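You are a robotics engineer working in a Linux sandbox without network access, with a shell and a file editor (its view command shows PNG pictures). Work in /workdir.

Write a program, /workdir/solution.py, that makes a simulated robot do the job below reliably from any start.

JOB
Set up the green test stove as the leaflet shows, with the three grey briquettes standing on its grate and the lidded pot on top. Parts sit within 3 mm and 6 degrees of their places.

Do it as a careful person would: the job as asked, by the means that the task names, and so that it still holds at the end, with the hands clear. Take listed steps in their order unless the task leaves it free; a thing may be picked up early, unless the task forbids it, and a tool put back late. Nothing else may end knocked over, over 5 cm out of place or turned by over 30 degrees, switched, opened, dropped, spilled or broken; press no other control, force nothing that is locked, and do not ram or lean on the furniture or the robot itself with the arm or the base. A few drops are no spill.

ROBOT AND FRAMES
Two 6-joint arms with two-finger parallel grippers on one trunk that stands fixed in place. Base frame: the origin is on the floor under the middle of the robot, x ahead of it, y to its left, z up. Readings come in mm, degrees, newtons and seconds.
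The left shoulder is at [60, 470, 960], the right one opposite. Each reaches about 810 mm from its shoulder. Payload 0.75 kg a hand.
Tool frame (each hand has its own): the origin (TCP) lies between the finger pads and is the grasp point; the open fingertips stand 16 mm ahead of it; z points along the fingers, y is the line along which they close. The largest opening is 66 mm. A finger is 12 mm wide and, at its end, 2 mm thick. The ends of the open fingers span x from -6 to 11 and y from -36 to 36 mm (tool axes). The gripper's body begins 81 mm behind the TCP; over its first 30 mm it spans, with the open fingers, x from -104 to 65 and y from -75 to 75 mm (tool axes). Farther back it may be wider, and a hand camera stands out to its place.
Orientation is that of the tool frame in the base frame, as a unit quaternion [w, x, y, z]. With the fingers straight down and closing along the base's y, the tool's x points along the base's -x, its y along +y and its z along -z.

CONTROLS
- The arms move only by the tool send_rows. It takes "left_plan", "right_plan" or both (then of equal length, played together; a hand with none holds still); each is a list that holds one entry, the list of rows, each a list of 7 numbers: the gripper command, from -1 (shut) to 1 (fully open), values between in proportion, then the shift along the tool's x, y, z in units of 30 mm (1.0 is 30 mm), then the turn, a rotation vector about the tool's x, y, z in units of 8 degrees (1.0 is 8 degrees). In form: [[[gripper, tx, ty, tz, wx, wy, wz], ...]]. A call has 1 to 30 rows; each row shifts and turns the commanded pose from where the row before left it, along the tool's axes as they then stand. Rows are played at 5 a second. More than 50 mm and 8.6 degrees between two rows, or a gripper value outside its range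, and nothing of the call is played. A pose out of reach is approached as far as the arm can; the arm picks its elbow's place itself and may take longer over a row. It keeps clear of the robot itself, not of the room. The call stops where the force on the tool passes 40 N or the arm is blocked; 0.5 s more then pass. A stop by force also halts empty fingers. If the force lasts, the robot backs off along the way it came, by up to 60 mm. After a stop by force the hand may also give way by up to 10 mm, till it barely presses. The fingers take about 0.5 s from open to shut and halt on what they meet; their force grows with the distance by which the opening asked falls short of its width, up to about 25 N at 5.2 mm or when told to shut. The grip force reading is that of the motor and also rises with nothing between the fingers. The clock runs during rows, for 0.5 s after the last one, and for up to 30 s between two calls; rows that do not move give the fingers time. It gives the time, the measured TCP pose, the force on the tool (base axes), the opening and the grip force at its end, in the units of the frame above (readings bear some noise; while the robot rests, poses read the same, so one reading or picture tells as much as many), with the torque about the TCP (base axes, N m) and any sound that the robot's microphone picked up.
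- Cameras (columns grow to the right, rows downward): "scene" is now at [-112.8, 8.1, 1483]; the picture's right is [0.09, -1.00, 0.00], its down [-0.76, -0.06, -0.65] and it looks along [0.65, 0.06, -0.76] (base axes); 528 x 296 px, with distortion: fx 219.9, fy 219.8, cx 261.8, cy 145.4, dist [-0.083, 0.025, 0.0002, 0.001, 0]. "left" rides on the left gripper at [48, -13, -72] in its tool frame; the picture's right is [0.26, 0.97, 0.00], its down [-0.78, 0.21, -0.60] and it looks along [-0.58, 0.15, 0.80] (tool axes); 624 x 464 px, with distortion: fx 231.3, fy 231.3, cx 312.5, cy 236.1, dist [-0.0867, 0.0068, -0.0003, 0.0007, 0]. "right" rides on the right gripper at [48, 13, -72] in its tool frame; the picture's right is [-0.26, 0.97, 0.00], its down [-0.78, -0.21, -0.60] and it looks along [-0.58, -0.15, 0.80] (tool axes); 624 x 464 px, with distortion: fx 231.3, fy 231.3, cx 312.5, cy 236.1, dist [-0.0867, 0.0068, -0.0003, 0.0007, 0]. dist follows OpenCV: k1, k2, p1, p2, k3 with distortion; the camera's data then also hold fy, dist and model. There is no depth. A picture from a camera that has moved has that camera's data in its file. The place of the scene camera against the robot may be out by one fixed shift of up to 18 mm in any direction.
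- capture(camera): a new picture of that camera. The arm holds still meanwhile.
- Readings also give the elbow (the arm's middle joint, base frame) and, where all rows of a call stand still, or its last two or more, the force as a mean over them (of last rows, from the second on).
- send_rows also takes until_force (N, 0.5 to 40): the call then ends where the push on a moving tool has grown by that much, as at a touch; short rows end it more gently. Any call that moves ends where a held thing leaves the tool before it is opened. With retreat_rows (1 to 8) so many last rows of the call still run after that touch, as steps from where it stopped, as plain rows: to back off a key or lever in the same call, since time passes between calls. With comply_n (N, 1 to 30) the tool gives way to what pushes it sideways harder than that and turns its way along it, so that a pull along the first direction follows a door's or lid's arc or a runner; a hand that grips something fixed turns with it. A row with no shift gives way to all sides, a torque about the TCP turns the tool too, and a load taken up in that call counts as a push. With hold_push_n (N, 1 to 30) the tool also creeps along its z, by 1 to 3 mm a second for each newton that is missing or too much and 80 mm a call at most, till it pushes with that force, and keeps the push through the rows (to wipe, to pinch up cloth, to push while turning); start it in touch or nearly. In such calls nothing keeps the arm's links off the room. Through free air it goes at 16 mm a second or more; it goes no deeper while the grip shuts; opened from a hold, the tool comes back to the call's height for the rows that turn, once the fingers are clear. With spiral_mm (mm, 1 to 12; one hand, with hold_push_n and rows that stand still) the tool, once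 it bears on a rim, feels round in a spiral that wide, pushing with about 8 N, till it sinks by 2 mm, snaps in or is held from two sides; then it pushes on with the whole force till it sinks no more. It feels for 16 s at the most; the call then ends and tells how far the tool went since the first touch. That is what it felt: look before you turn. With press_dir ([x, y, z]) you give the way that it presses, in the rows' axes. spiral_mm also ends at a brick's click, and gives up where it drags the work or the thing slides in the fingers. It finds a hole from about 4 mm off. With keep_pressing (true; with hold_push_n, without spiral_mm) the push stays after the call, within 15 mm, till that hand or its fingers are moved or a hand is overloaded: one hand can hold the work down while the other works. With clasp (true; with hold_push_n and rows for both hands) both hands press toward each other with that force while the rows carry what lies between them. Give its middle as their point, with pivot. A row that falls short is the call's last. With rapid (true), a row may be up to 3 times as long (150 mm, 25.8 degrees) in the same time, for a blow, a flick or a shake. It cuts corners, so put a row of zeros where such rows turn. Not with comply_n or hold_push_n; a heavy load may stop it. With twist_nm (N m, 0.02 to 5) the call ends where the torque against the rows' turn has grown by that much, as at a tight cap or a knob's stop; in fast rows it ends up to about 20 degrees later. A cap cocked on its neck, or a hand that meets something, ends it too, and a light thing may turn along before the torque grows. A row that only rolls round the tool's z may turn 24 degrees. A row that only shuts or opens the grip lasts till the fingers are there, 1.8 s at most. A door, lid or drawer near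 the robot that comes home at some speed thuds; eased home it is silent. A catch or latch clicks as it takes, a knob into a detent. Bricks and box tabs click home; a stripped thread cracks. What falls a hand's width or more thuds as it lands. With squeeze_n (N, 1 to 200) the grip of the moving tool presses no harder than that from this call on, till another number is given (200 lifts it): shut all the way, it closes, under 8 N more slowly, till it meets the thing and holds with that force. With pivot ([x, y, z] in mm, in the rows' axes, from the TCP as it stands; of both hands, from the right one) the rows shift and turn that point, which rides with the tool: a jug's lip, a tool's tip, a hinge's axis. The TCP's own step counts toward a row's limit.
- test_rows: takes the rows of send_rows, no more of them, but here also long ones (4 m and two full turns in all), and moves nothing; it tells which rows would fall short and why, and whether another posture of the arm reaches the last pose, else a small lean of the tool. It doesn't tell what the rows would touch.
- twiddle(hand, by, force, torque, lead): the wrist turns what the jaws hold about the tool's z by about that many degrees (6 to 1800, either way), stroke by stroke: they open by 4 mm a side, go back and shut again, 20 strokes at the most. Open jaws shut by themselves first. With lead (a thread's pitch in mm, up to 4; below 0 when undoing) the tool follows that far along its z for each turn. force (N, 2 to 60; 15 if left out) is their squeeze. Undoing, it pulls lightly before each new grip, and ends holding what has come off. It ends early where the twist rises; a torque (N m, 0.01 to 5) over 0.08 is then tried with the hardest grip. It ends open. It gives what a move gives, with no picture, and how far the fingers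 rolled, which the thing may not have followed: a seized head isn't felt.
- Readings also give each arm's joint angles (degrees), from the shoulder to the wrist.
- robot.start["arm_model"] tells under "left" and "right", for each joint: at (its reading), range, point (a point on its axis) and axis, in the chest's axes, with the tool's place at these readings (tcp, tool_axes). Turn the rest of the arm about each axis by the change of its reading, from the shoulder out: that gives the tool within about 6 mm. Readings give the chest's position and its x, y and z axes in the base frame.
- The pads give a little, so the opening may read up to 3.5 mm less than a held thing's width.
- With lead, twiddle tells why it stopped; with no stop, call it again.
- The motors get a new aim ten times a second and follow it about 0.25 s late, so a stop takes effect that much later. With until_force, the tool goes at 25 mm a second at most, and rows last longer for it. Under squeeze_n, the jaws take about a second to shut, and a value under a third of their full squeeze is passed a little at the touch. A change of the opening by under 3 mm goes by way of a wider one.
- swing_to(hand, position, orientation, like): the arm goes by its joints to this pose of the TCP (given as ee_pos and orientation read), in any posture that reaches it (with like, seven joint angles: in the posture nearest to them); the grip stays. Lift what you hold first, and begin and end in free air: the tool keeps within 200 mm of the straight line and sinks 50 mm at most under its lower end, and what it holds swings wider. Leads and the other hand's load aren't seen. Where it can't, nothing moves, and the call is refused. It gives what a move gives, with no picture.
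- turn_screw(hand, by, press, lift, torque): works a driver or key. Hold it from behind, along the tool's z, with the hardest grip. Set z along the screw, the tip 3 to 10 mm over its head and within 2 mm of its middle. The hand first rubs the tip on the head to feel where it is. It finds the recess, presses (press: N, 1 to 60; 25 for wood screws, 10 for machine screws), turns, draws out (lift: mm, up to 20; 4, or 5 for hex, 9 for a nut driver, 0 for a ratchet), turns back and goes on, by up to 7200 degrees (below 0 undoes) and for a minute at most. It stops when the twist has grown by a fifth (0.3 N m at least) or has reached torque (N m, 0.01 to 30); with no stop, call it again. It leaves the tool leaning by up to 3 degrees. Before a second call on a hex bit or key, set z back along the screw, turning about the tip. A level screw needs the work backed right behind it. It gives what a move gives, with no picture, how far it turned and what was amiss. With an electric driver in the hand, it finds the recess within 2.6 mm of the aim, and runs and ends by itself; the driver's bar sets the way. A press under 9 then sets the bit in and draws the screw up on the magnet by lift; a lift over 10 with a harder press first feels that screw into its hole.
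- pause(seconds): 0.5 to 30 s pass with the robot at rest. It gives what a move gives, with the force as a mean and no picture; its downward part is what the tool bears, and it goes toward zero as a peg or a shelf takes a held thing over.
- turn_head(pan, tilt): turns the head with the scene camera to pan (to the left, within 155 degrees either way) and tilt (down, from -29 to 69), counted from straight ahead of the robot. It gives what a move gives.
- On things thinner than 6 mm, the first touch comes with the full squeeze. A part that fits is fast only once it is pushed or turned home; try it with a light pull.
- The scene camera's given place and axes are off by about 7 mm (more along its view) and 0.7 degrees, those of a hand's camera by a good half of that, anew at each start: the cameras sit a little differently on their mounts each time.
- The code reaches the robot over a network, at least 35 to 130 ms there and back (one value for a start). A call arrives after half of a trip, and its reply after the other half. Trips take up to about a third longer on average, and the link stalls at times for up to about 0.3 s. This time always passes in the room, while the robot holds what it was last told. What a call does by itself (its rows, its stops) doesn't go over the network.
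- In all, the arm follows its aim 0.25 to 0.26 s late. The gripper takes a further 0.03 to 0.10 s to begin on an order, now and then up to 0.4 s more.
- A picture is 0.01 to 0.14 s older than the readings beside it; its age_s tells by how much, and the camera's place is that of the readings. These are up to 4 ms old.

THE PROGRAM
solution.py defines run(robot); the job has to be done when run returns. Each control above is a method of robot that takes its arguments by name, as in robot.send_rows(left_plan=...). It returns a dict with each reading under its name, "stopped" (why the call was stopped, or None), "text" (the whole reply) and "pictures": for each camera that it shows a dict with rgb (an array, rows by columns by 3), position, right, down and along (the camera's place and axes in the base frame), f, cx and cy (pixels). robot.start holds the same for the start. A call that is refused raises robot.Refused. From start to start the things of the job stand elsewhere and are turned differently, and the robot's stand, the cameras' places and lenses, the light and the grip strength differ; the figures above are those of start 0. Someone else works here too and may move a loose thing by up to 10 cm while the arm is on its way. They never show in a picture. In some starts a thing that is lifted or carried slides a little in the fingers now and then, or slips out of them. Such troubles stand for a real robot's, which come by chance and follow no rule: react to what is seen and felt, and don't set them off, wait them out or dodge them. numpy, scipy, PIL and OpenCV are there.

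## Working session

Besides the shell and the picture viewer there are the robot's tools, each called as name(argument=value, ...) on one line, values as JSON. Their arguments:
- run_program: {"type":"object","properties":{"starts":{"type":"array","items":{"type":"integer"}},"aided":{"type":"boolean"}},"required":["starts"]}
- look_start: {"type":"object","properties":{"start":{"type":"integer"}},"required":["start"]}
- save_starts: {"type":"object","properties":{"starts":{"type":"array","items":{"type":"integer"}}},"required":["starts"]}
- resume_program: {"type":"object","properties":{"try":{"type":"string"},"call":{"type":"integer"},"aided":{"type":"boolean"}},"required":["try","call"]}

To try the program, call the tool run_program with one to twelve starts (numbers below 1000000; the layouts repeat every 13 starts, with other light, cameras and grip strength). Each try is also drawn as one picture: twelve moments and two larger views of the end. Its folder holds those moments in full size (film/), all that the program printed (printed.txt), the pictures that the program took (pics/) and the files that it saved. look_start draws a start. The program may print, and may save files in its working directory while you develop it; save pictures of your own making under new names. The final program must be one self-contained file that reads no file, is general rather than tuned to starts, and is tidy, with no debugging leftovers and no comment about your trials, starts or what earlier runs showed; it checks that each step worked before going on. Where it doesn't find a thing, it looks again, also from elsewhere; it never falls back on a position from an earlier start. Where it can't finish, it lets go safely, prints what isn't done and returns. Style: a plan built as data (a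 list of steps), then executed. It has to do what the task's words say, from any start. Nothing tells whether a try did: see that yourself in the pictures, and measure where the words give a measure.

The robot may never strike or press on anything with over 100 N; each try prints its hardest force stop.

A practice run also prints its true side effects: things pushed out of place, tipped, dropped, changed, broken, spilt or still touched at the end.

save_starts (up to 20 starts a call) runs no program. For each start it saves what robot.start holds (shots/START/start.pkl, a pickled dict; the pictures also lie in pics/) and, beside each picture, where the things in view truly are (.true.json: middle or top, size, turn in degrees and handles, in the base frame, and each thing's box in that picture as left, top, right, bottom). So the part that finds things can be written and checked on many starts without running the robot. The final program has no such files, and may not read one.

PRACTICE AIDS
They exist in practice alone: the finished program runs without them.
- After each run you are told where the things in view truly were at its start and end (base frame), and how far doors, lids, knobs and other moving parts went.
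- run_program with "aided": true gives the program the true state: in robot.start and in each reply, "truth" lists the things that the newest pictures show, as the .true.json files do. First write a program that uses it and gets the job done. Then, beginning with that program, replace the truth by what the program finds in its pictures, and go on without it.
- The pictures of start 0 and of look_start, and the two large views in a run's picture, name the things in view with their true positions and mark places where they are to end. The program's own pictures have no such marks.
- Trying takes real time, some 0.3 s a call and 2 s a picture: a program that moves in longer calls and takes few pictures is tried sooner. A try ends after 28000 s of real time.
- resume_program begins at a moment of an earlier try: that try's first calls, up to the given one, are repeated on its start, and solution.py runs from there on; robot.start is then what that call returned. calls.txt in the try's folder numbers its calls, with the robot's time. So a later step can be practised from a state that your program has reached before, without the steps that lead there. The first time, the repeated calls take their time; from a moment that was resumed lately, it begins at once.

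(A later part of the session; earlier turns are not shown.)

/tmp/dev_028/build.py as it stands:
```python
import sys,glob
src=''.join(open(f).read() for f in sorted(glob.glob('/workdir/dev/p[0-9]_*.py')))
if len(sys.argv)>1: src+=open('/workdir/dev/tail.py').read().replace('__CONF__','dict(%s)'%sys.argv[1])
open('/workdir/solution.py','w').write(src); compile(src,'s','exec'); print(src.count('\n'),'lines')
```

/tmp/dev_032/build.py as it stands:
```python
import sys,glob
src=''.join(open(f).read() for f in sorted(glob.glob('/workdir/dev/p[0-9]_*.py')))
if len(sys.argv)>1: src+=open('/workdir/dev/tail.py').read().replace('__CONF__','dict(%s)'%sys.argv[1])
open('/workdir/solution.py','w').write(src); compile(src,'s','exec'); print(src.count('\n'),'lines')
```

```bash
cd /workdir && cat dev/p6_world.py dev/p2_parts.py
```

```text
# ---------------------------------------------------------------- what is where

# For each kind: how many there are, its colour family, the radius and height of that patch of colour,
# the turn after which it looks the same (0: any) and the least score at which a sighting is believed.
Look = namedtuple("Look", "count family radius height period least")
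LOOKS = {"stove": Look(1, "green", 75, 50, 360, 0.25), "leaflet": Look(1, "pale", 170, 130, 360, 0.26),
         "ring": Look(1, "clay", 65, 55, 120, 0.22), "pan": Look(1, "pale", 42, 22, 360, 0.33),
         "lid": Look(1, "pale", 55, 10, 0, 0.38), "pot": Look(1, "pale", 50, 55, 180, 0.33),
         "grate": Look(1, "dark", 50, 8, 0, 0.4), "briquette": Look(3, "dark", 24, 35, 0, 0.42),
         "rest": Look(3, "dark", 16, 22, 180, 0.42)}
ON_TABLE = (15, 15, 0.3, 0.1, 0.1, 10)          # doubts: mm and degrees
PUT_DOWN = (1.5, 1.5, 0.5, 0.3, 0.3, 2)
SLID = np.array([3, 1, 3, 3, 8, 3])             # between the pads, in the tool's axes
PINCHED = np.array([0.7, 0.7, 0.2, 0.2, 0.2, 2.5])      # as the jaws shut, about the upright through the TCP
ASTRAY = np.array([7, 7, 6, 8, 8, 8])
FALLEN = {"briquette": [pose((-33, 0, 17.7), rot("y", 90))],
          "rest": [pose((0, 20, 7.9), rot("x", 90)), pose((-20, 0, 12.9), rot("y", 81.2))]}
CAMERA_NOISE = (0.2, 0.2, 0.2, 0.08, 0.08, 0.08)
SURE = 28.0                                     # the lead in evidence that settles a yaw
CELL = 5.0
FIELD = np.stack(np.meshgrid(np.arange(130, 900, CELL), np.arange(-560, 860, CELL), indexing="ij"), -1)


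def spread(pivot, doubt, T):
    """The covariance of a pose's twist, given doubts along and about the axes of a pivot that carries it."""
    A = np.array([gap(T, pivot @ nudged(np.eye(4), 0.01 * e) @ inv(pivot) @ T) / 0.01 for e in np.diag(doubt)])
    return A.T @ A


class Head:
    """The scene camera, with the error of its given pose."""

    DOUBT = (12, 12, 12, 0.7, 0.7, 0.7)
    side, load = "scene", None

    def __init__(self):
        self.given, self.error = np.eye(4), np.zeros(6)

    def correct(self, step):
        self.error = self.error + step

    def camera(self):
        return nudged(self.given, self.error)

    def slope(self, of):
        return np.eye(6)


class World:
    """The things' poses and the errors of arms and cameras, with their joint covariance."""

    def __init__(self, robot):
        self.robot, self.things = robot, []
        self.upset = set()                      # the kinds of which one may have fallen over
        self.P, self.rows = np.zeros((0, 0)), {}
        self.head = Head()
        self.arms = [Arm(robot, side) for side in ("left", "right")]
        for eye in (self.head, *self.arms):
            self.reset(eye, eye.DOUBT)

    def reset(self, owner, doubt):
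        if owner not in self.rows:
            self.rows[owner] = len(self.P) + np.arange(len(doubt))
            self.P = np.pad(self.P, (0, len(doubt)))
        rows = self.rows[owner]
        self.P[rows], self.P[:, rows] = 0, 0
        self.loosen(owner, doubt)

    def loosen(self, owner, doubt):
        rows = self.rows[owner][:len(doubt)]
        self.P[rows, rows] += np.square(doubt)

    def loosen_about(self, body, pivot, doubt):
        self.P[np.ix_(self.rows[body], self.rows[body])] += spread(pivot, doubt, body.T)

    def jolt(self, bodies, mm, degrees):
        """Allows for a common slide and turn of some bodies about the first of them."""
        A = np.zeros((len(self.P), 3))
        for body in bodies:
            x, y = np.radians(body.T[:2, 3] - bodies[0].T[:2, 3])
            A[self.rows[body][[0, 1, 5]]] = [(1, 0, -y), (0, 1, x), (0, 0, 1)]
        self.P += A * np.square([mm, mm, degrees]) @ A.T

    def assembly(self):
        return [b for b in self.things if b.kind == "stove"] + [b for b in self.things if b.step]

    def doubt(self, owner):
        return np.sqrt(np.diag(self.P)[self.rows[owner]])

    def prior(self, eye, bodies):
        """How the twists of some bodies and of a camera follow from the errors, and their covariance."""
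        A, noise = np.zeros((6 * len(bodies) + 6, len(self.P))), []
        for i, body in enumerate(bodies):
            if body.kind == "fingers":
                A[6 * i:6 * i + 6, self.rows[eye]] = eye.slope(eye.tool)
            else:
                A[6 * i:6 * i + 6, self.rows[body]] = np.eye(6)
            blur = body.mesh.rough * (0.4 + 0.004 * norm(body.T[:3, 3] - eye.camera()[:3, 3]))
            noise += (blur,) * 3 + (0.3, 0.3, 1.2 * blur)
        A[-6:, self.rows[eye]] = eye.slope(eye.camera)
        return A, A @ self.P @ A.T + np.diag(np.square(noise + list(CAMERA_NOISE)))

    def fuse(self, eye, view, bodies, least=0.45, learn=True):
        """Fits bodies in a picture and corrects all errors by those that match. Gives these bodies."""
        homes, start = {b: b.T for b in [*self.things, *bodies]}, view.T
        while bodies:
            A, S = self.prior(eye, bodies)
            after = view.fit(bodies, self.things, S)
            moved = np.concatenate([gap(homes[b], b.T) for b in bodies] + [gap(eye.camera(), view.T)])
            good = [b for b in bodies if b.match > least and b.seen > 12]
            for body, T in homes.items():
                body.T = T
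            if good == bodies:
                gain = np.linalg.solve(S, A @ self.P).T
                step = gain @ moved
                for owner, rows in self.rows.items():
                    owner.correct(step[rows])
                if learn:
                    self.P -= gain @ (S - after) @ gain.T
                    self.P = (self.P + self.P.T) / 2
                break
            bodies, view.T = good, start
        view.T = eye.camera()
        self.carry()
        return bodies

    def carry(self):
        for arm in self.arms:
            if arm.load:
                arm.load.T = arm.camera() @ arm.hold

    def picture(self, eye):
        """A new picture, with the camera where it is believed to be and the hand masked out."""
        view = View(self.robot.capture(camera=eye.side)["pictures"][eye.side])
        if eye is self.head:
            eye.given = view.T
        else:
            eye.q = joints(eye.side, view.T @ inv(eye.nominal))
            self.loosen(eye, 0.012 * math.sqrt(eye.travel) * np.array([0.4, 0.5, 0.5, 1, 1, 1]))
            eye.travel = 0.0
            view.T = eye.camera()
            self.carry()
            if eye.checks and eye.opening > 60:
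                eye.checks -= 1
                self.fuse(eye, view, [Body("fingers", eye.tool(), finger_mesh(eye.opening, FINGER[:3]))], 0.3)
            view.free[view.silhouette(hand_mesh(eye.opening), eye.tool(), 4)] = 0
        view.T = eye.camera()
        return view

    def look(self, eye):
        """Takes a picture and learns from it. Gives the picture and the things that were where they should be."""
        view = self.picture(eye)
        for body in self.things:
            body.match, body.seen = 0.0, 0
        if eye.load:
            self.track(eye, view)
        near = [b for b in self.things if not b.held and (eye is self.head or view.distance(b) < 520)]
        edges = [e for e in view.edges(near, self.things) if len(e.points) > 15]
        shown = [e.body for e in edges]
        if edges and min(view.leeway(e, self.prior(eye, [e.body])[1]) for e in edges) > 4:
            view.T = inv(view.search(shown, self.things, view.T, self.prior(eye, [])[1])) @ view.T
            self.fuse(eye, view, shown, learn=False)
        voters = [b for b in shown if not b.sure or b.votes is not None and self.lies_about(b) and view.distance(b) < 260]
        for body in self.fuse(eye, view, shown, 0.35, learn=False) if voters else ():
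            if body in voters:
                self.vote(view, body)
        return view, self.fuse(eye, view, shown)

    def track(self, arm, view):
        """Follows a load that slides in the fingers. A slide that a later picture does not bear out is taken back."""
        load = arm.load

        def match(hold):
            load.T = view.T @ hold
            view.rate([load], self.things)
            return load.match

        load.T = view.T @ max((arm.first_hold, arm.hold), key=match)
        load.lost = not self.refit(view, load, arm.tool(), SLID, 0.1 if arm.jarred else 0.25)
        arm.hold = inv(view.T) @ load.T

    def refit(self, view, body, pivot, doubt, margin=0.25):
        """Seeks a body round its pose and moves it if it then suits the picture clearly better. Tells whether it suits."""
        view.rate([body], self.things)
        home, camera, seen = body.T, view.T, body.seen
        best = (max(body.match + margin * body.mesh.rough, 0.52), home)
        for width in (0, 1, 2.5) if body.match < 0.8 and seen > 12 else ():
            body.T = home
            if width:
                body.T = view.search([body], self.things, pivot, spread(pivot, width * doubt, pivot)) @ home
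            view.fit([body], self.things, block_diag(spread(pivot, 0.4 * doubt, body.T), 1e-6 * np.eye(6)))
            view.T = camera
            unlikely = 0.025 * norm(gap(np.eye(4), inv(pivot) @ body.T @ inv(home) @ pivot) / doubt) ** 2
            best = max(best, (body.match * (body.seen > 0.5 * seen) - unlikely, body.T), key=lambda entry: entry[0])
        body.T = best[1]
        view.rate([body], self.things)
        return body.match > 0.47 - 0.1 * body.mesh.rough or seen <= 12

    def vote(self, view, body):
        """Turns a nearly round thing to the yaw that all pictures so far speak for."""
        period = LOOKS[body.kind].period
        yaws = wrap(np.arange(0, period, 2.5), period)
        votes = body.votes + view.evidence(body, self.things, yaws)
        best = votes.argmax()
        if abs(yaws[best]) > 3 or not body.sure:
            body.T, votes = nudged(body.T, (0, 0, 0, 0, 0, yaws[best])), np.roll(votes, -best)
            self.loosen(body, (0, 0, 0, 0, 0, 3))
        body.votes = np.maximum(votes - votes.max(), -1.2 * SURE)
        body.sure = body.votes[np.abs(yaws) > 10].max() < -SURE

    def guesses(self, view, kind, x, y, others):
        """For each stance that a kind of thing may have near a point of the table: how well it suits a picture, and its pose."""
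        look, found = LOOKS[kind], []
        for stance in [np.eye(4), *FALLEN.get(kind, []) * (kind in self.upset)]:
            body = Body(kind, flat(x, y, TABLE_Z) @ stance)
            period = look.period if stance[2, 2] > 0.99 else 360
            body.T = view.scan(body, others, 12 + 0.5 * look.radius, np.arange(0, period or 1, min(15, 700 / look.radius)))[1]
            camera = view.T
            view.fit([body], others, np.diag(np.square([4, 4, 0.3, 0.1, 0.1, 6, 0.3, 0.3, 2, 0.1, 0.1, 0.1])))
            view.T = camera
            edge = view.edges([body], others)[0]
            whole = len(view.edges([body], anywhere=True)[0].points)
            if len(edge.points) > max(12, 0.4 * whole):
                found.append((body.match * view.scores(edge, body.T[None], 1)[0], body.T))
        return found

    def reconsider(self, view, body):
        """Gives a part that may have fallen over the stance that suits a picture best."""
        found = self.guesses(view, body.kind, *apply(body.T, (0, 0, 20))[:2], [b for b in self.things if b is not body])
        score, T = max(found, key=lambda entry: entry[0], default=(0.0, body.T))
        if score > 0.3 and norm(gap(body.T, T)) > 5:
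            body.T = T
            self.reset(body, ON_TABLE)

    def sightings(self, view, kind, others):
        """Poses at which a kind of thing seems to be on the table, best first."""
        look, colours = LOOKS[kind], view.colours()
        unexplained = colours[look.family].copy()
        for body in others:
            unexplained &= ~view.silhouette(body.mesh, body.T, 1)
        rays = view.rays(np.dstack([FIELD, np.full(FIELD.shape[:2], TABLE_Z + look.height)]))
        shown = view.shows(rays)
        patch, table = (view.sample(m.astype(np.float32), rays) * shown for m in (unexplained, colours["table"]))
        narrow, wide = 0.65 * look.radius / CELL, 1.4 * look.radius / CELL + 2
        blob = cv2.GaussianBlur(patch, (0, 0), narrow) - cv2.GaussianBlur(patch, (0, 0), wide)
        blob *= np.minimum(cv2.GaussianBlur(table, (0, 0), wide) / (0.45 - look.radius / 500), 1) ** 2
        found = []
        for _ in range(4 * look.count + 1):
            if blob.max() < 0.02:
                break
            x, y = FIELD[np.unravel_index(blob.argmax(), blob.shape)]
            blob *= np.linalg.norm(FIELD - (x, y), axis=2) > 1.3 * look.radius
            found += self.guesses(view, kind, x, y, others)
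        return [T for score, T in sorted(found, key=lambda entry: -entry[0]) if score > look.least]

    def of_kind(self, kind):
        return [b for b in self.things if b.kind == kind]

    def lies_about(self, body):
        """Whether a body is a part that is on the table, and not in or on the stove."""
        return (body.kind not in ("stove", "leaflet") and not body.held and body.T[2, 3] < TABLE_Z + 25
                and all(norm(body.T[:3, 3] - stove.T[:3, 3]) > 85 for stove in self.of_kind("stove")))

    def missing(self):
        return tuple(kind for kind, look in LOOKS.items() if len(self.of_kind(kind)) < look.count)

    def add(self, kind, T, doubt):
        self.things.append(Body(kind, T))
        self.reset(self.things[-1], doubt)
        return self.things[-1]

    def forget(self, body):
        self.things.remove(body)
        self.upset.add(body.kind)

    def census(self, view, kinds=tuple(LOOKS)):
        """Adds the things that are missing, as far as a picture shows them."""
        for kind in [k for k in self.missing() if k in kinds]:
            for T in self.sightings(view, kind, self.things):
                middles = [apply(b.T, (0, 0, 20)) for b in self.things]
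                if kind in self.missing() and all(norm(middle - apply(T, (0, 0, 20))) > 22 for middle in middles):
                    body = self.add(kind, T, ON_TABLE)
                    body.measured = kind not in self.upset & set(FALLEN)
                    if kind in ("stove", "ring", "pot"):
                        body.votes, body.sure = 0.0, False
                        self.vote(view, body)

    def relocate(self, eye, view):
        """Seeks the stove, with all that is on it, far round its old place."""
        group = self.assembly()
        homes = [b.T for b in group]
        motion = view.search(group, self.things, group[0].T, np.diag(np.square((45, 45, 0, 0, 0, 12))))
        for body in group:
            body.T = motion @ body.T
        self.jolt(group, 5, 8)
        group[0].lost = group[0] not in self.fuse(eye, view, group, 0.5)
        for body, home in zip(group, homes):
            body.T = home if group[0].lost else body.T

    def bare(self, view):
        """For each cell of the field: how far the table reaches round it with nothing on it but known parts."""
        table = view.colours()["table"]
        for body in self.things:
            if body.kind != "leaflet":
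                table |= view.silhouette(body.mesh, body.T, 2)
        rays = view.rays(np.dstack([FIELD, np.full(FIELD.shape[:2], TABLE_Z)]))
        table = (view.sample(table.astype(np.float32), rays) > 0.4) & view.shows(rays)
        table = cv2.morphologyEx(np.pad(table, 6).astype(np.uint8), cv2.MORPH_CLOSE, np.ones((4, 4), np.uint8))
        return CELL * cv2.distanceTransform(table, cv2.DIST_L2, 5)[6:-6, 6:-6]

    def footing(self):
        """The same for the area that the things stand round, which alone is sure to be the table's top and not its side."""
        feet = [apply(b.T, 0.5 * b.mesh.quads.reshape(-1, 3))[:, :2] for b in self.things if tilt_of(b.T) < 45]
        hull = cv2.convexHull(np.round((np.concatenate(feet) - FIELD[0, 0])[:, ::-1] / CELL).astype(np.int32))
        return 2.5 * CELL * cv2.distanceTransform(cv2.fillConvexPoly(np.zeros(FIELD.shape[:2], np.uint8), hull, 1), cv2.DIST_L2, 5)


# ---------------------------------------------------------------- the parts (origin: middle of the underside)

TABLE, IRON, WOOD, PAPER = (235, 85, 40), (62, 68, 74), (220, 190, 145), (230, 240, 230)
SHADOWED = (0, 0, 0)             # stands for a face whose shade cannot be foretold
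THIRDS = (90, 210, 330)          # keys and notches; the stove's door lies at 270 degrees
DOOR_X, SILL_Z, DOOR_Z, LEDGE_Z, SEAT_Z, RIM_Z = 35.5, 5.0, 40.0, 50.5, 62.5, 68.3
RING_MID, RING_H, NOTCH_Z = 60.4, 75.0, 65.0
GRATE_T, CROTCH_Z, REST_H, POT_H, LIP_Z, RIDGE_X = 6.0, 11.7, 40.0, 60.0, 8.0, 58.0


def stove_mesh():
    green, olive, shade = (72, 112, 84), (110, 125, 80), (45, 80, 55)
    floor = lathe([(0, 0), (75, 0), (75, SILL_Z), (0, SILL_Z)], [olive, olive, SHADOWED, olive])
    top = lathe([(46, DOOR_Z), (75, DOOR_Z), (75, RIM_Z), (66.8, RIM_Z), (66.8, SEAT_Z), (53.4, SEAT_Z), (53.4, LEDGE_Z), (46, LEDGE_Z)],
                [SHADOWED, olive, green, shade, green, shade, (60, 98, 72), (52, 88, 62)])
    keys = [prism([(-8, SEAT_Z), (8, SEAT_Z), (5.2, 71.2), (-5.2, 71.2)], 55, 67, IRON, flat(0, 0, 0, a - 90)) for a in THIRDS]
    walls, jamb = [], math.degrees(math.acos(DOOR_X / 75))
    for first, last in ((-jamb, jamb), (180 - jamb, 180 + jamb), (37.5, 142.5)):
        angles = np.radians([last, *[a for a in np.arange(262.5, -90, -7.5) if first < a < last], first])
        walls.append(sweep([[(75 * math.cos(a), 75 * math.sin(a), z) for a in angles] for z in (SILL_Z, DOOR_Z)],
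                           [olive] * (len(angles) - 1) + [SHADOWED], False))
    return Mesh(floor, top, *walls, *keys)


def ring_mesh():
    colours = [(330, 185, 135), (330, 185, 135), (235, 165, 125), (290, 170, 120)]
    return Mesh(*[lathe([(55.6, low), (65.3, low), (65.3, high), (55.6, high)], colours, (a + first, a + last), 8.3)
                  for a in THIRDS for low, high, first, last in ((0, RING_H, 8.2, 111.8), (8, NOTCH_Z, -8.2, 8.2))])


def pot_mesh():
    wall = lathe([(0, 0), (56.6, 0), (56.8, POT_H), (55.2, POT_H), (55.2, 4), (0, 4)],
                 [(300, 130, 100), (330, 150, 120), (150, 160, 170), (190, 200, 215), (185, 205, 215), (185, 205, 215)])
    return Mesh(wall, *[block(56, 76.5, -15, 15, 41, 48.5, (50, 54, 58), flat(0, 0, 0, a)) for a in (0, 180)], gloss=0.9)


def pan_mesh():
    steel = (205, 230, 240)
    corners = ((1, -38, -1), (1, 69.5, 1), (-1, 69.5, 1), (-1, -38, -1))
    wall = [[(sx * (34 - d), y - sy * d, z) for d, z in ((0, 0), (0, 28.3), (2, 28.3), (2, 0))] for sx, y, sy in corners]
    return Mesh(sweep(wall, [(270, 170, 160), (215, 235, 245), (230, 260, 280), steel], True),
                block(-32, 32, -36, 67.5, 0, 2, steel), block(-6.3, 6.3, -70, -38, 8, 26, WOOD), rough=0.8)


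MESH = {
    "stove": stove_mesh(),
    "ring": ring_mesh(),
    "pot": pot_mesh(),
    "pan": pan_mesh(),
    "grate": Mesh(lathe([(0, 0), (52, 0), (52, GRATE_T), (0, GRATE_T)], IRON),
                  lathe([(0, GRATE_T), (6.2, GRATE_T), (6.2, 47.3), (0, 47.3)], IRON, step=22.5)),
    "briquette": Mesh(lathe([(0, 0), (12.3, 0), (18.1, 6.3), (18.5, 60), (16.2, 64.2), (0, 65.8)], (75, 80, 88), step=15), rough=1.5),
    "rest": Mesh(prism([(-12.7, CROTCH_Z), (12.7, CROTCH_Z), (19.2, REST_H), (-19.2, REST_H)], -7.9, 7.9, IRON),
                 block(-13, -7, -7.9, 7.9, 0, CROTCH_Z, IRON), block(7, 13, -7.9, 7.9, 0, CROTCH_Z, IRON)),
    "lid": Mesh(lathe([(0, 0), (53, 0), (53, LIP_Z), (59, LIP_Z), (59, 9), (0, 16.5)], (190, 210, 230)),
                lathe([(0, 15.5), (8.2, 15.5), (12.1, 34), (9.1, 37), (0, 37)], (55, 60, 66), step=22.5)),
    "leaflet": Mesh(prism([(-96.5, 0), (-93, 0), (RIDGE_X + 3.5, 265), (RIDGE_X, 265)], -210, 210, PAPER),
                    block(-93, 96.5, -210, 210, 0, 3, PAPER), rough=2.0),
}

# A finger's cross-sections, in tool axes: z, x from, x to, inner y, outer y.
FINGER = [(16, -1, 8.8, 0, 1.9), (-39, -21.2, 19.7, 5.6, 26.4), (-49.4, -21.7, 29.3, 6.3, 25),
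          (-56, -23.6, 23.5, 6.8, 28), (-58, -16.5, 20, 7, 28), (-81, -16.5, 20, 7.5, 28)]


def finger_solids(opening, sections=FINGER):
    return [sweep([[(x, side * (opening / 2 + y), z) for x, y in ((a, i), (b, i), (b, o), (a, o))][::side]
                   for z, a, b, i, o in sections], (45, 42, 44), False) for side in (1, -1)]


def finger_mesh(opening, sections):
    return Mesh(*finger_solids(opening, sections))


def hand_mesh(opening):
    return Mesh(*finger_solids(opening), block(-60, 15, -75, 75, -110, -80, IRON))
```

```bash
cd /workdir && cat dev/p3_vision.py && python3 dev/build.py && ls -la solution.py
```

```text
# ---------------------------------------------------------------- fitting meshes to pictures

class Body:
    """A thing with a mesh and a believed pose."""

    def __init__(self, kind, T, mesh=None):
        self.kind, self.T, self.mesh = kind, T, mesh or MESH[kind]
        self.held = False
        self.lost = False                       # in hand or not, it was not seen where it should be
        self.step = None                        # the step of the plan for which it was put in place
        self.measured = True                    # False while its place, or its stance, needs a closer look
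        self.votes, self.sure = None, True      # if nearly round: the evidence for each turn from its yaw, and whether that is settled
        self.match, self.seen = 0.0, 0          # in the latest fit: the share of edge points that matched, and their number

    def correct(self, step):
        self.T = nudged(self.T, step)


class Edges:
    """Points on a body's visible edges, with the change of colour expected across each."""

    def __init__(self, body, points, runs, change, vague):
        self.body, self.points, self.runs, self.change, self.vague = body, points, runs, change, vague

    def part(self, keep):
        return Edges(self.body, self.points[keep], self.runs[keep], self.change[keep], self.vague[keep])

    def response(self, slope):
        """How well changes of colour suit the points. Where one side's colour is vague, any change counts in part."""
        size = np.linalg.norm(slope, axis=-1) + 1e-6
        along = np.maximum((slope * self.change).sum(-1), 0)
        return np.maximum(along * along / size, size * self.vague)


class View:
    """One picture with its camera."""

    def __init__(self, picture):
        self.rgb = np.asarray(picture["rgb"], np.float32)
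        self.f = np.array([picture["f"], picture.get("fy", picture["f"])])
        self.centre = np.array([picture["cx"], picture["cy"]])
        self.dist = np.array(picture.get("dist", np.zeros(5)), float)
        axes = np.array([picture["right"], picture["down"], picture["along"]], float).T
        self.T = pose(picture["position"], Rotation.from_matrix(axes).as_matrix())
        self.blurs = {}
        self.free = np.zeros(self.rgb.shape[:2], np.float32)
        self.free[2:-2, 2:-2] = 1
        radii = np.arange(0, 2.6, 0.02)
        growth = np.diff(radii * (1 + radii ** 2 * np.polyval(self.dist[[4, 1, 0]], radii ** 2))) / 0.02
        self.widest = radii[np.argmax(np.r_[growth, 0] < 0.25)]     # beyond this the lens model folds back

    def blurred(self, sigma):
        if sigma not in self.blurs:
            self.blurs[sigma] = cv2.GaussianBlur(self.rgb, (0, 0), sigma)
        return self.blurs[sigma]

    def pixels(self, rays):
        k1, k2, p1, p2, k3 = self.dist
        x, y = rays[..., 0], rays[..., 1]
        r2 = np.minimum(x * x + y * y, self.widest ** 2)
        gain = 1 + r2 * (k1 + r2 * (k2 + r2 * k3))
        bent = np.stack([x * gain + 2 * p1 * x * y + p2 * (r2 + 2 * x * x),
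                         y * gain + 2 * p2 * x * y + p1 * (r2 + 2 * y * y)], -1)
        return bent * self.f + self.centre

    def rays(self, points):
        local = apply(inv(self.T), points)
        return local[..., :2] / np.maximum(local[..., 2:], 5.0)

    def sample(self, image, rays):
        uv = self.pixels(rays).astype(np.float32)
        return cv2.remap(image, uv[..., 0], uv[..., 1], cv2.INTER_LINEAR)

    def shows(self, rays):
        return (self.sample(self.free, rays) > 0.99) & (np.linalg.norm(rays, axis=-1) < self.widest)

    def distance(self, body):
        return norm(body.T[:3, 3] - self.T[:3, 3])

    def plain(self, body):
        """Whether a body that was just rated is in plain view."""
        middle = self.rays(apply(body.T, [[(0, 0, 25)]]))
        return body.seen > 40 and norm(middle) < 1.1 and self.shows(middle).all()

    def silhouette(self, mesh, T, margin):
        mask = np.zeros(self.free.shape, np.uint8)
        borders = np.linspace(mesh.quads, np.roll(mesh.quads, -1, 1), 5).transpose(1, 2, 0, 3).reshape(-1, 20, 3)
        for border in self.pixels(self.rays(apply(T, borders))):
            cv2.fillPoly(mask, [np.round(border).astype(np.int32)], 1)
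        return cv2.dilate(mask, np.ones((2 * margin + 1,) * 2)) > 0

    def colours(self):
        """For each family of colours, where the picture has it."""
        red, green, blue = np.moveaxis(self.blurred(0.7) + 8, 2, 0)
        warmth, blueness = np.log(red / green), np.log(blue / green)
        table = (warmth > 0.8) & (blueness < 0.2)
        light = np.maximum(red, green) / (np.median(red[table]) if table.any() else 200)
        leafy = (warmth < -0.18) & (blueness < -0.05)
        return {"table": table, "green": leafy, "dark": (warmth < 0.6) & (light < 0.62) & (blueness < 0.45) & ~leafy,
                "pale": (np.abs(warmth) < 0.3) & (np.abs(blueness) < 0.3) & (light > 0.55) & ~leafy,
                "clay": (warmth > 0.25) & (warmth < 0.8) & (blueness < -0.1) & (light > 0.4)}

    def across(self, points, ahead):
        """The rays to edge points and the unit normals of the edges in the picture."""
        rays = self.rays(points)
        return rays, unit(self.rays(ahead) - rays)[..., ::-1] * (1, -1)

    def edges(self, bodies, others=(), count=520, anywhere=False, telling=False):
        """The visible edges of some bodies, given the others that may hide them or lie behind."""
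        if not bodies:
            return []
        everything = list(dict.fromkeys([*bodies, *others]))
        quads = np.concatenate([apply(inv(self.T) @ b.T, b.mesh.quads) for b in everything])
        paint = np.concatenate([b.mesh.colours * (0.5 + 0.5 * np.maximum(b.mesh.normals @ b.T[2, :3], -0.3))[:, None]
                                for b in everything] + [[TABLE]])
        found = []
        for body in bodies:
            eye = apply(inv(body.T), self.T[:3, 3])
            spacing = 2.0 / self.f[0]
            points, runs, tells = body.mesh.outline(eye, spacing)
            if telling:
                points, runs = np.r_[points[:1], points[tells]], np.r_[runs[:1], runs[tells]]
            elif len(points) > count:
                points, runs, _ = body.mesh.outline(eye, spacing * len(points) / count)
            rays, normals = self.across(apply(body.T, points), apply(body.T, points + 0.2 * runs))
            keep = np.linalg.norm(rays, axis=1) < self.widest if anywhere else self.shows(rays[None])[0]
            edge = Edges(body, points[:0], runs[:0], points[:0], np.zeros(0))
            if keep.any():
                side = 1.2 * normals[keep] / self.f[0]
                face, depth = cast(quads, np.concatenate([rays[keep], rays[keep] + side, rays[keep] - side]))
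                face, depth = face.reshape(3, -1), depth.reshape(3, -1)
                change = paint[face[1]] - paint[face[2]]
                contrast = np.linalg.norm(change, axis=1) / (paint[face[1]] + paint[face[2]] + 40).mean(1)
                good = (depth[0] > apply(inv(self.T) @ body.T, points[keep])[:, 2] - 0.8) & (contrast > 0.12)
                keep[keep] = good
                vague = np.maximum(0.3 * (face[1:] < 0), 0.8 * (paint[face[1:]].sum(2) == 0)).max(0, initial=body.mesh.gloss)
                edge = Edges(body, points[keep], runs[keep], unit(change[good]), vague[good])
            found.append(edge)
        return found

    def measure(self, edge, reach):
        """Looks up to reach pixels across each edge point: the rays found, the normals and the weights."""
        rays, normals = self.across(apply(edge.body.T, edge.points), apply(edge.body.T, edge.points + 0.2 * edge.runs))
        steps = np.arange(-reach - 1.5, reach + 1.6, 0.5)
        probes = rays[:, None] + normals[:, None] * (steps / self.f[0])[:, None]
        colours = self.sample(self.blurred(0.7), probes)
        response = edge.response((colours[:, 2:] - colours[:, :-2]).swapaxes(0, 1)).T
        strength = response / (colours[:, 1:-1].mean(2) + 40) * self.shows(probes)[:, 1:-1]
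        middle = response[:, 1:-1]
        peak = (middle >= response[:, :-2]) & (middle > response[:, 2:]) & (strength[:, 1:-1] > 0.025)
        merit = peak * np.sqrt(np.clip(strength[:, 1:-1], 0, 0.3)) * np.exp(-0.5 * (steps[2:-2] / (0.8 * reach)) ** 2)
        k, rows = merit.argmax(1) + 1, np.arange(len(rays))
        before, at, after = (response[rows, k + i] for i in (-1, 0, 1))
        offset = steps[k + 1] + 0.25 * (before - after) / np.minimum(before - 2 * at + after, -1e-6)
        weight = (merit.max(1) > 0) * np.clip(strength[rows, k] / 0.12, 0, 1)
        return rays + normals * (np.where(weight > 0, offset, 0) / self.f[0])[:, None], normals, weight

    def residuals(self, edge, found, normals):
        """How far (pixels) edge points lie from what was found, and the derivatives by the body's and camera's twists."""
        world = apply(edge.body.T, edge.points)
        local = apply(inv(self.T), world)
        depth = np.maximum(local[:, 2:], 5.0)
        rays = local[:, :2] / depth
        slope = np.c_[normals, -(normals * rays).sum(1)] * self.f[0] / depth @ self.T[:3, :3].T
        J = np.c_[slope, np.radians(np.cross(world - edge.body.T[:3, 3], slope)),
                  -slope, -np.radians(np.cross(world - self.T[:3, 3], slope))]
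        return ((rays - found) * normals).sum(1) * self.f[0], J

    def slack(self, edge):
        """Within how many pixels each edge point can be expected to fit."""
        depth = apply(inv(self.T) @ edge.body.T, edge.points)[:, 2]
        return np.maximum(edge.body.mesh.rough * self.f[0] / np.maximum(depth, 50), 1.0)

    def reach(self, edge, slacks):
        return round(slacks * np.median(np.r_[self.slack(edge), 1]))

    def leeway(self, edge, prior):
        """By how many pixels an edge may be off, given the covariance of the body's and the camera's twists."""
        J = self.residuals(edge, *self.measure(edge, 1)[:2])[1]
        return math.sqrt(np.mean((J @ prior * J).sum(1)))

    def fit(self, bodies, others, prior):
        """Moves the bodies and the camera till the edges lie on those in the picture. Held bodies ride with the camera.

        prior is the covariance of their twists, the camera's last. Gives the covariance after the fit.
        """
        riders = [b for b in dict.fromkeys([*bodies, *others]) if b.held]
        columns = [np.r_[6 * i:6 * i + 6, len(prior) - 6:len(prior)] for i in range(len(bodies))]
        stiffness, moved = np.linalg.inv(prior), np.zeros(len(prior))
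        edges = self.edges(bodies, others)
        widest = np.clip([2.5 * self.leeway(e, prior[np.ix_(c, c)]) if len(e.points) else 0 for e, c in zip(edges, columns)], 3, 20)
        for turn in range(3 + math.ceil(math.log(widest.max() / 2, 1.5))):
            if turn % 3 == 2:
                edges = self.edges(bodies, others)
            reaches = np.maximum(np.round(2 * widest / 1.5 ** max(turn - 1, 0)) / 2, [self.reach(e, 2) for e in edges])
            measured = [(e, c, r, self.measure(e, r)) for e, c, r in zip(edges, columns, reaches) if len(e.points)]
            for _ in range(3):
                H, g = stiffness.copy(), stiffness @ moved
                for edge, c, reach, (found, normals, weight) in measured:
                    error, J = self.residuals(edge, found, normals)
                    weight = 0.7 * weight / (1 + (error / (0.35 * reach)) ** 2) ** 2 / self.slack(edge) ** 2
                    H[np.ix_(c, c)] += J.T @ (J * weight[:, None])
                    g[c] += J.T @ (weight * error)
                step = -np.linalg.solve(H, g)
                moved += step
                for body, c in zip(bodies, columns):
                    body.correct(step[c[:6]])
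                before, self.T = self.T, nudged(self.T, step[-6:])
                for body in riders:
                    body.T = self.T @ inv(before) @ body.T
        self.rate(bodies, others)
        return np.linalg.inv(H)

    def rate(self, bodies, others):
        """Notes for each body how many of its edge points are in view and what share of them matches."""
        for edge in self.edges(bodies, others):
            body = edge.body
            body.match, body.seen = 0.0, len(edge.points)
            if body.seen:
                found, normals, weight = self.measure(edge, self.reach(edge, 3))
                body.match = float(np.mean((np.abs(self.residuals(edge, found, normals)[0]) < self.slack(edge)) & (weight > 0)))

    def scores(self, edge, poses, gauge):
        """How well a body's edges, blurred by gauge pixels, suit the picture at each of a stack of poses."""
        rays, normals = self.across(apply(poses, edge.points), apply(poses, edge.points + 0.2 * edge.runs))
        a, b = (self.sample(self.blurred(0.8 * gauge), rays + normals * side * gauge / self.f[0]) for side in (1, -1))
        strength = np.minimum(edge.response(a - b) / ((a + b).mean(2) / 2 + 40), 0.5)
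        shown = self.shows(rays)
        return (np.sqrt(strength) * shown).sum(1) / np.maximum(shown.sum(1), 0.5 * len(edge.points))

    def search(self, bodies, others, pivot, prior, gauges=(5, 3, 2, 1)):
        """The rigid motion of some bodies, drawn as a twist about a pivot, that best suits the picture."""
        edges = [e for e in self.edges(bodies, others, 110, True) if len(e.points) > 8]
        random = np.random.default_rng(0)
        best = np.zeros((1, 6))
        for turn, gauge in enumerate(gauges):
            count, scatter = (1000, 0.3 * 0.55 ** turn) if turn else (3000, 1.2)
            twists = np.r_[best, best[random.integers(len(best), size=count)]
                           + scatter * random.multivariate_normal(np.zeros(6), prior, count)]
            motions = nudged(pivot, twists) @ inv(pivot)
            total = np.zeros(len(twists))
            for edge in edges:
                total += len(edge.points) * self.scores(edge, motions @ edge.body.T, gauge)
            best = twists[np.argsort(-total)[:60 // (turn + 1)]]
        return nudged(pivot, best[0]) @ inv(pivot)

    def scan(self, body, others, radius, yaws):
        """The best of the places and turns round a body's pose, with its score."""
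        home = body.T
        pixel = self.distance(body) / self.f[0]
        stride = max(1.3 * pixel, radius / 8)
        span = np.arange(-math.ceil(radius / stride), math.ceil(radius / stride) + 1) * stride
        shifts = np.array([(x, y, 0, 0, 0, 0) for x in span for y in span if math.hypot(x, y) <= radius + stride / 2])
        best = (-1.0, home)
        for yaw in yaws:
            body.T = nudged(home, (0, 0, 0, 0, 0, yaw))
            edge = self.edges([body], others, 180, True)[0]
            if len(edge.points) > 8:
                poses = nudged(body.T, shifts)
                scores = self.scores(edge, poses, max(1, round(0.6 * stride / pixel)))
                best = max(best, (scores.max(), poses[scores.argmax()]), key=lambda entry: entry[0])
        body.T = home
        return best

    def evidence(self, body, others, yaws):
        """For each turn of a nearly round body: how much its keys, notches or handles speak for it."""
        home, votes = body.T, np.zeros(len(yaws))
        pixel = self.distance(body) / self.f[0]
        others = [b for b in others if b.held or norm(b.T[:3, 3] - home[:3, 3]) < 170]

        def outline(yaw, **how):
            body.T = nudged(home, (0, 0, 0, 0, 0, yaw))
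            edge = self.edges([body], others, 1500, **how)[0]
            return edge, tuple(np.round(self.pixels(self.rays(apply(body.T, edge.points)))).astype(int).T[::-1])

        layers = np.zeros((5, *self.free.shape), np.uint8)
        for layer, yaw in zip(layers, np.arange(0, 120, 24)):
            layer[outline(yaw)[1]] = 1
        always = sum(cv2.dilate(layer, np.ones((5, 5))) for layer in layers) > 3
        for i, yaw in enumerate(yaws):
            edge, at = outline(yaw, telling=True)
            edge = edge.part(~always[at])
            if len(edge.points) > 3:
                votes[i] = (self.scores(edge, body.T[None], max(1, round(0.9 / pixel)))[0] - 0.2) * 2 * len(edge.points)
        body.T = home
        return votes
1919 lines
-rw-r--r-- 1 agent agent 99227 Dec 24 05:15 solution.py
```

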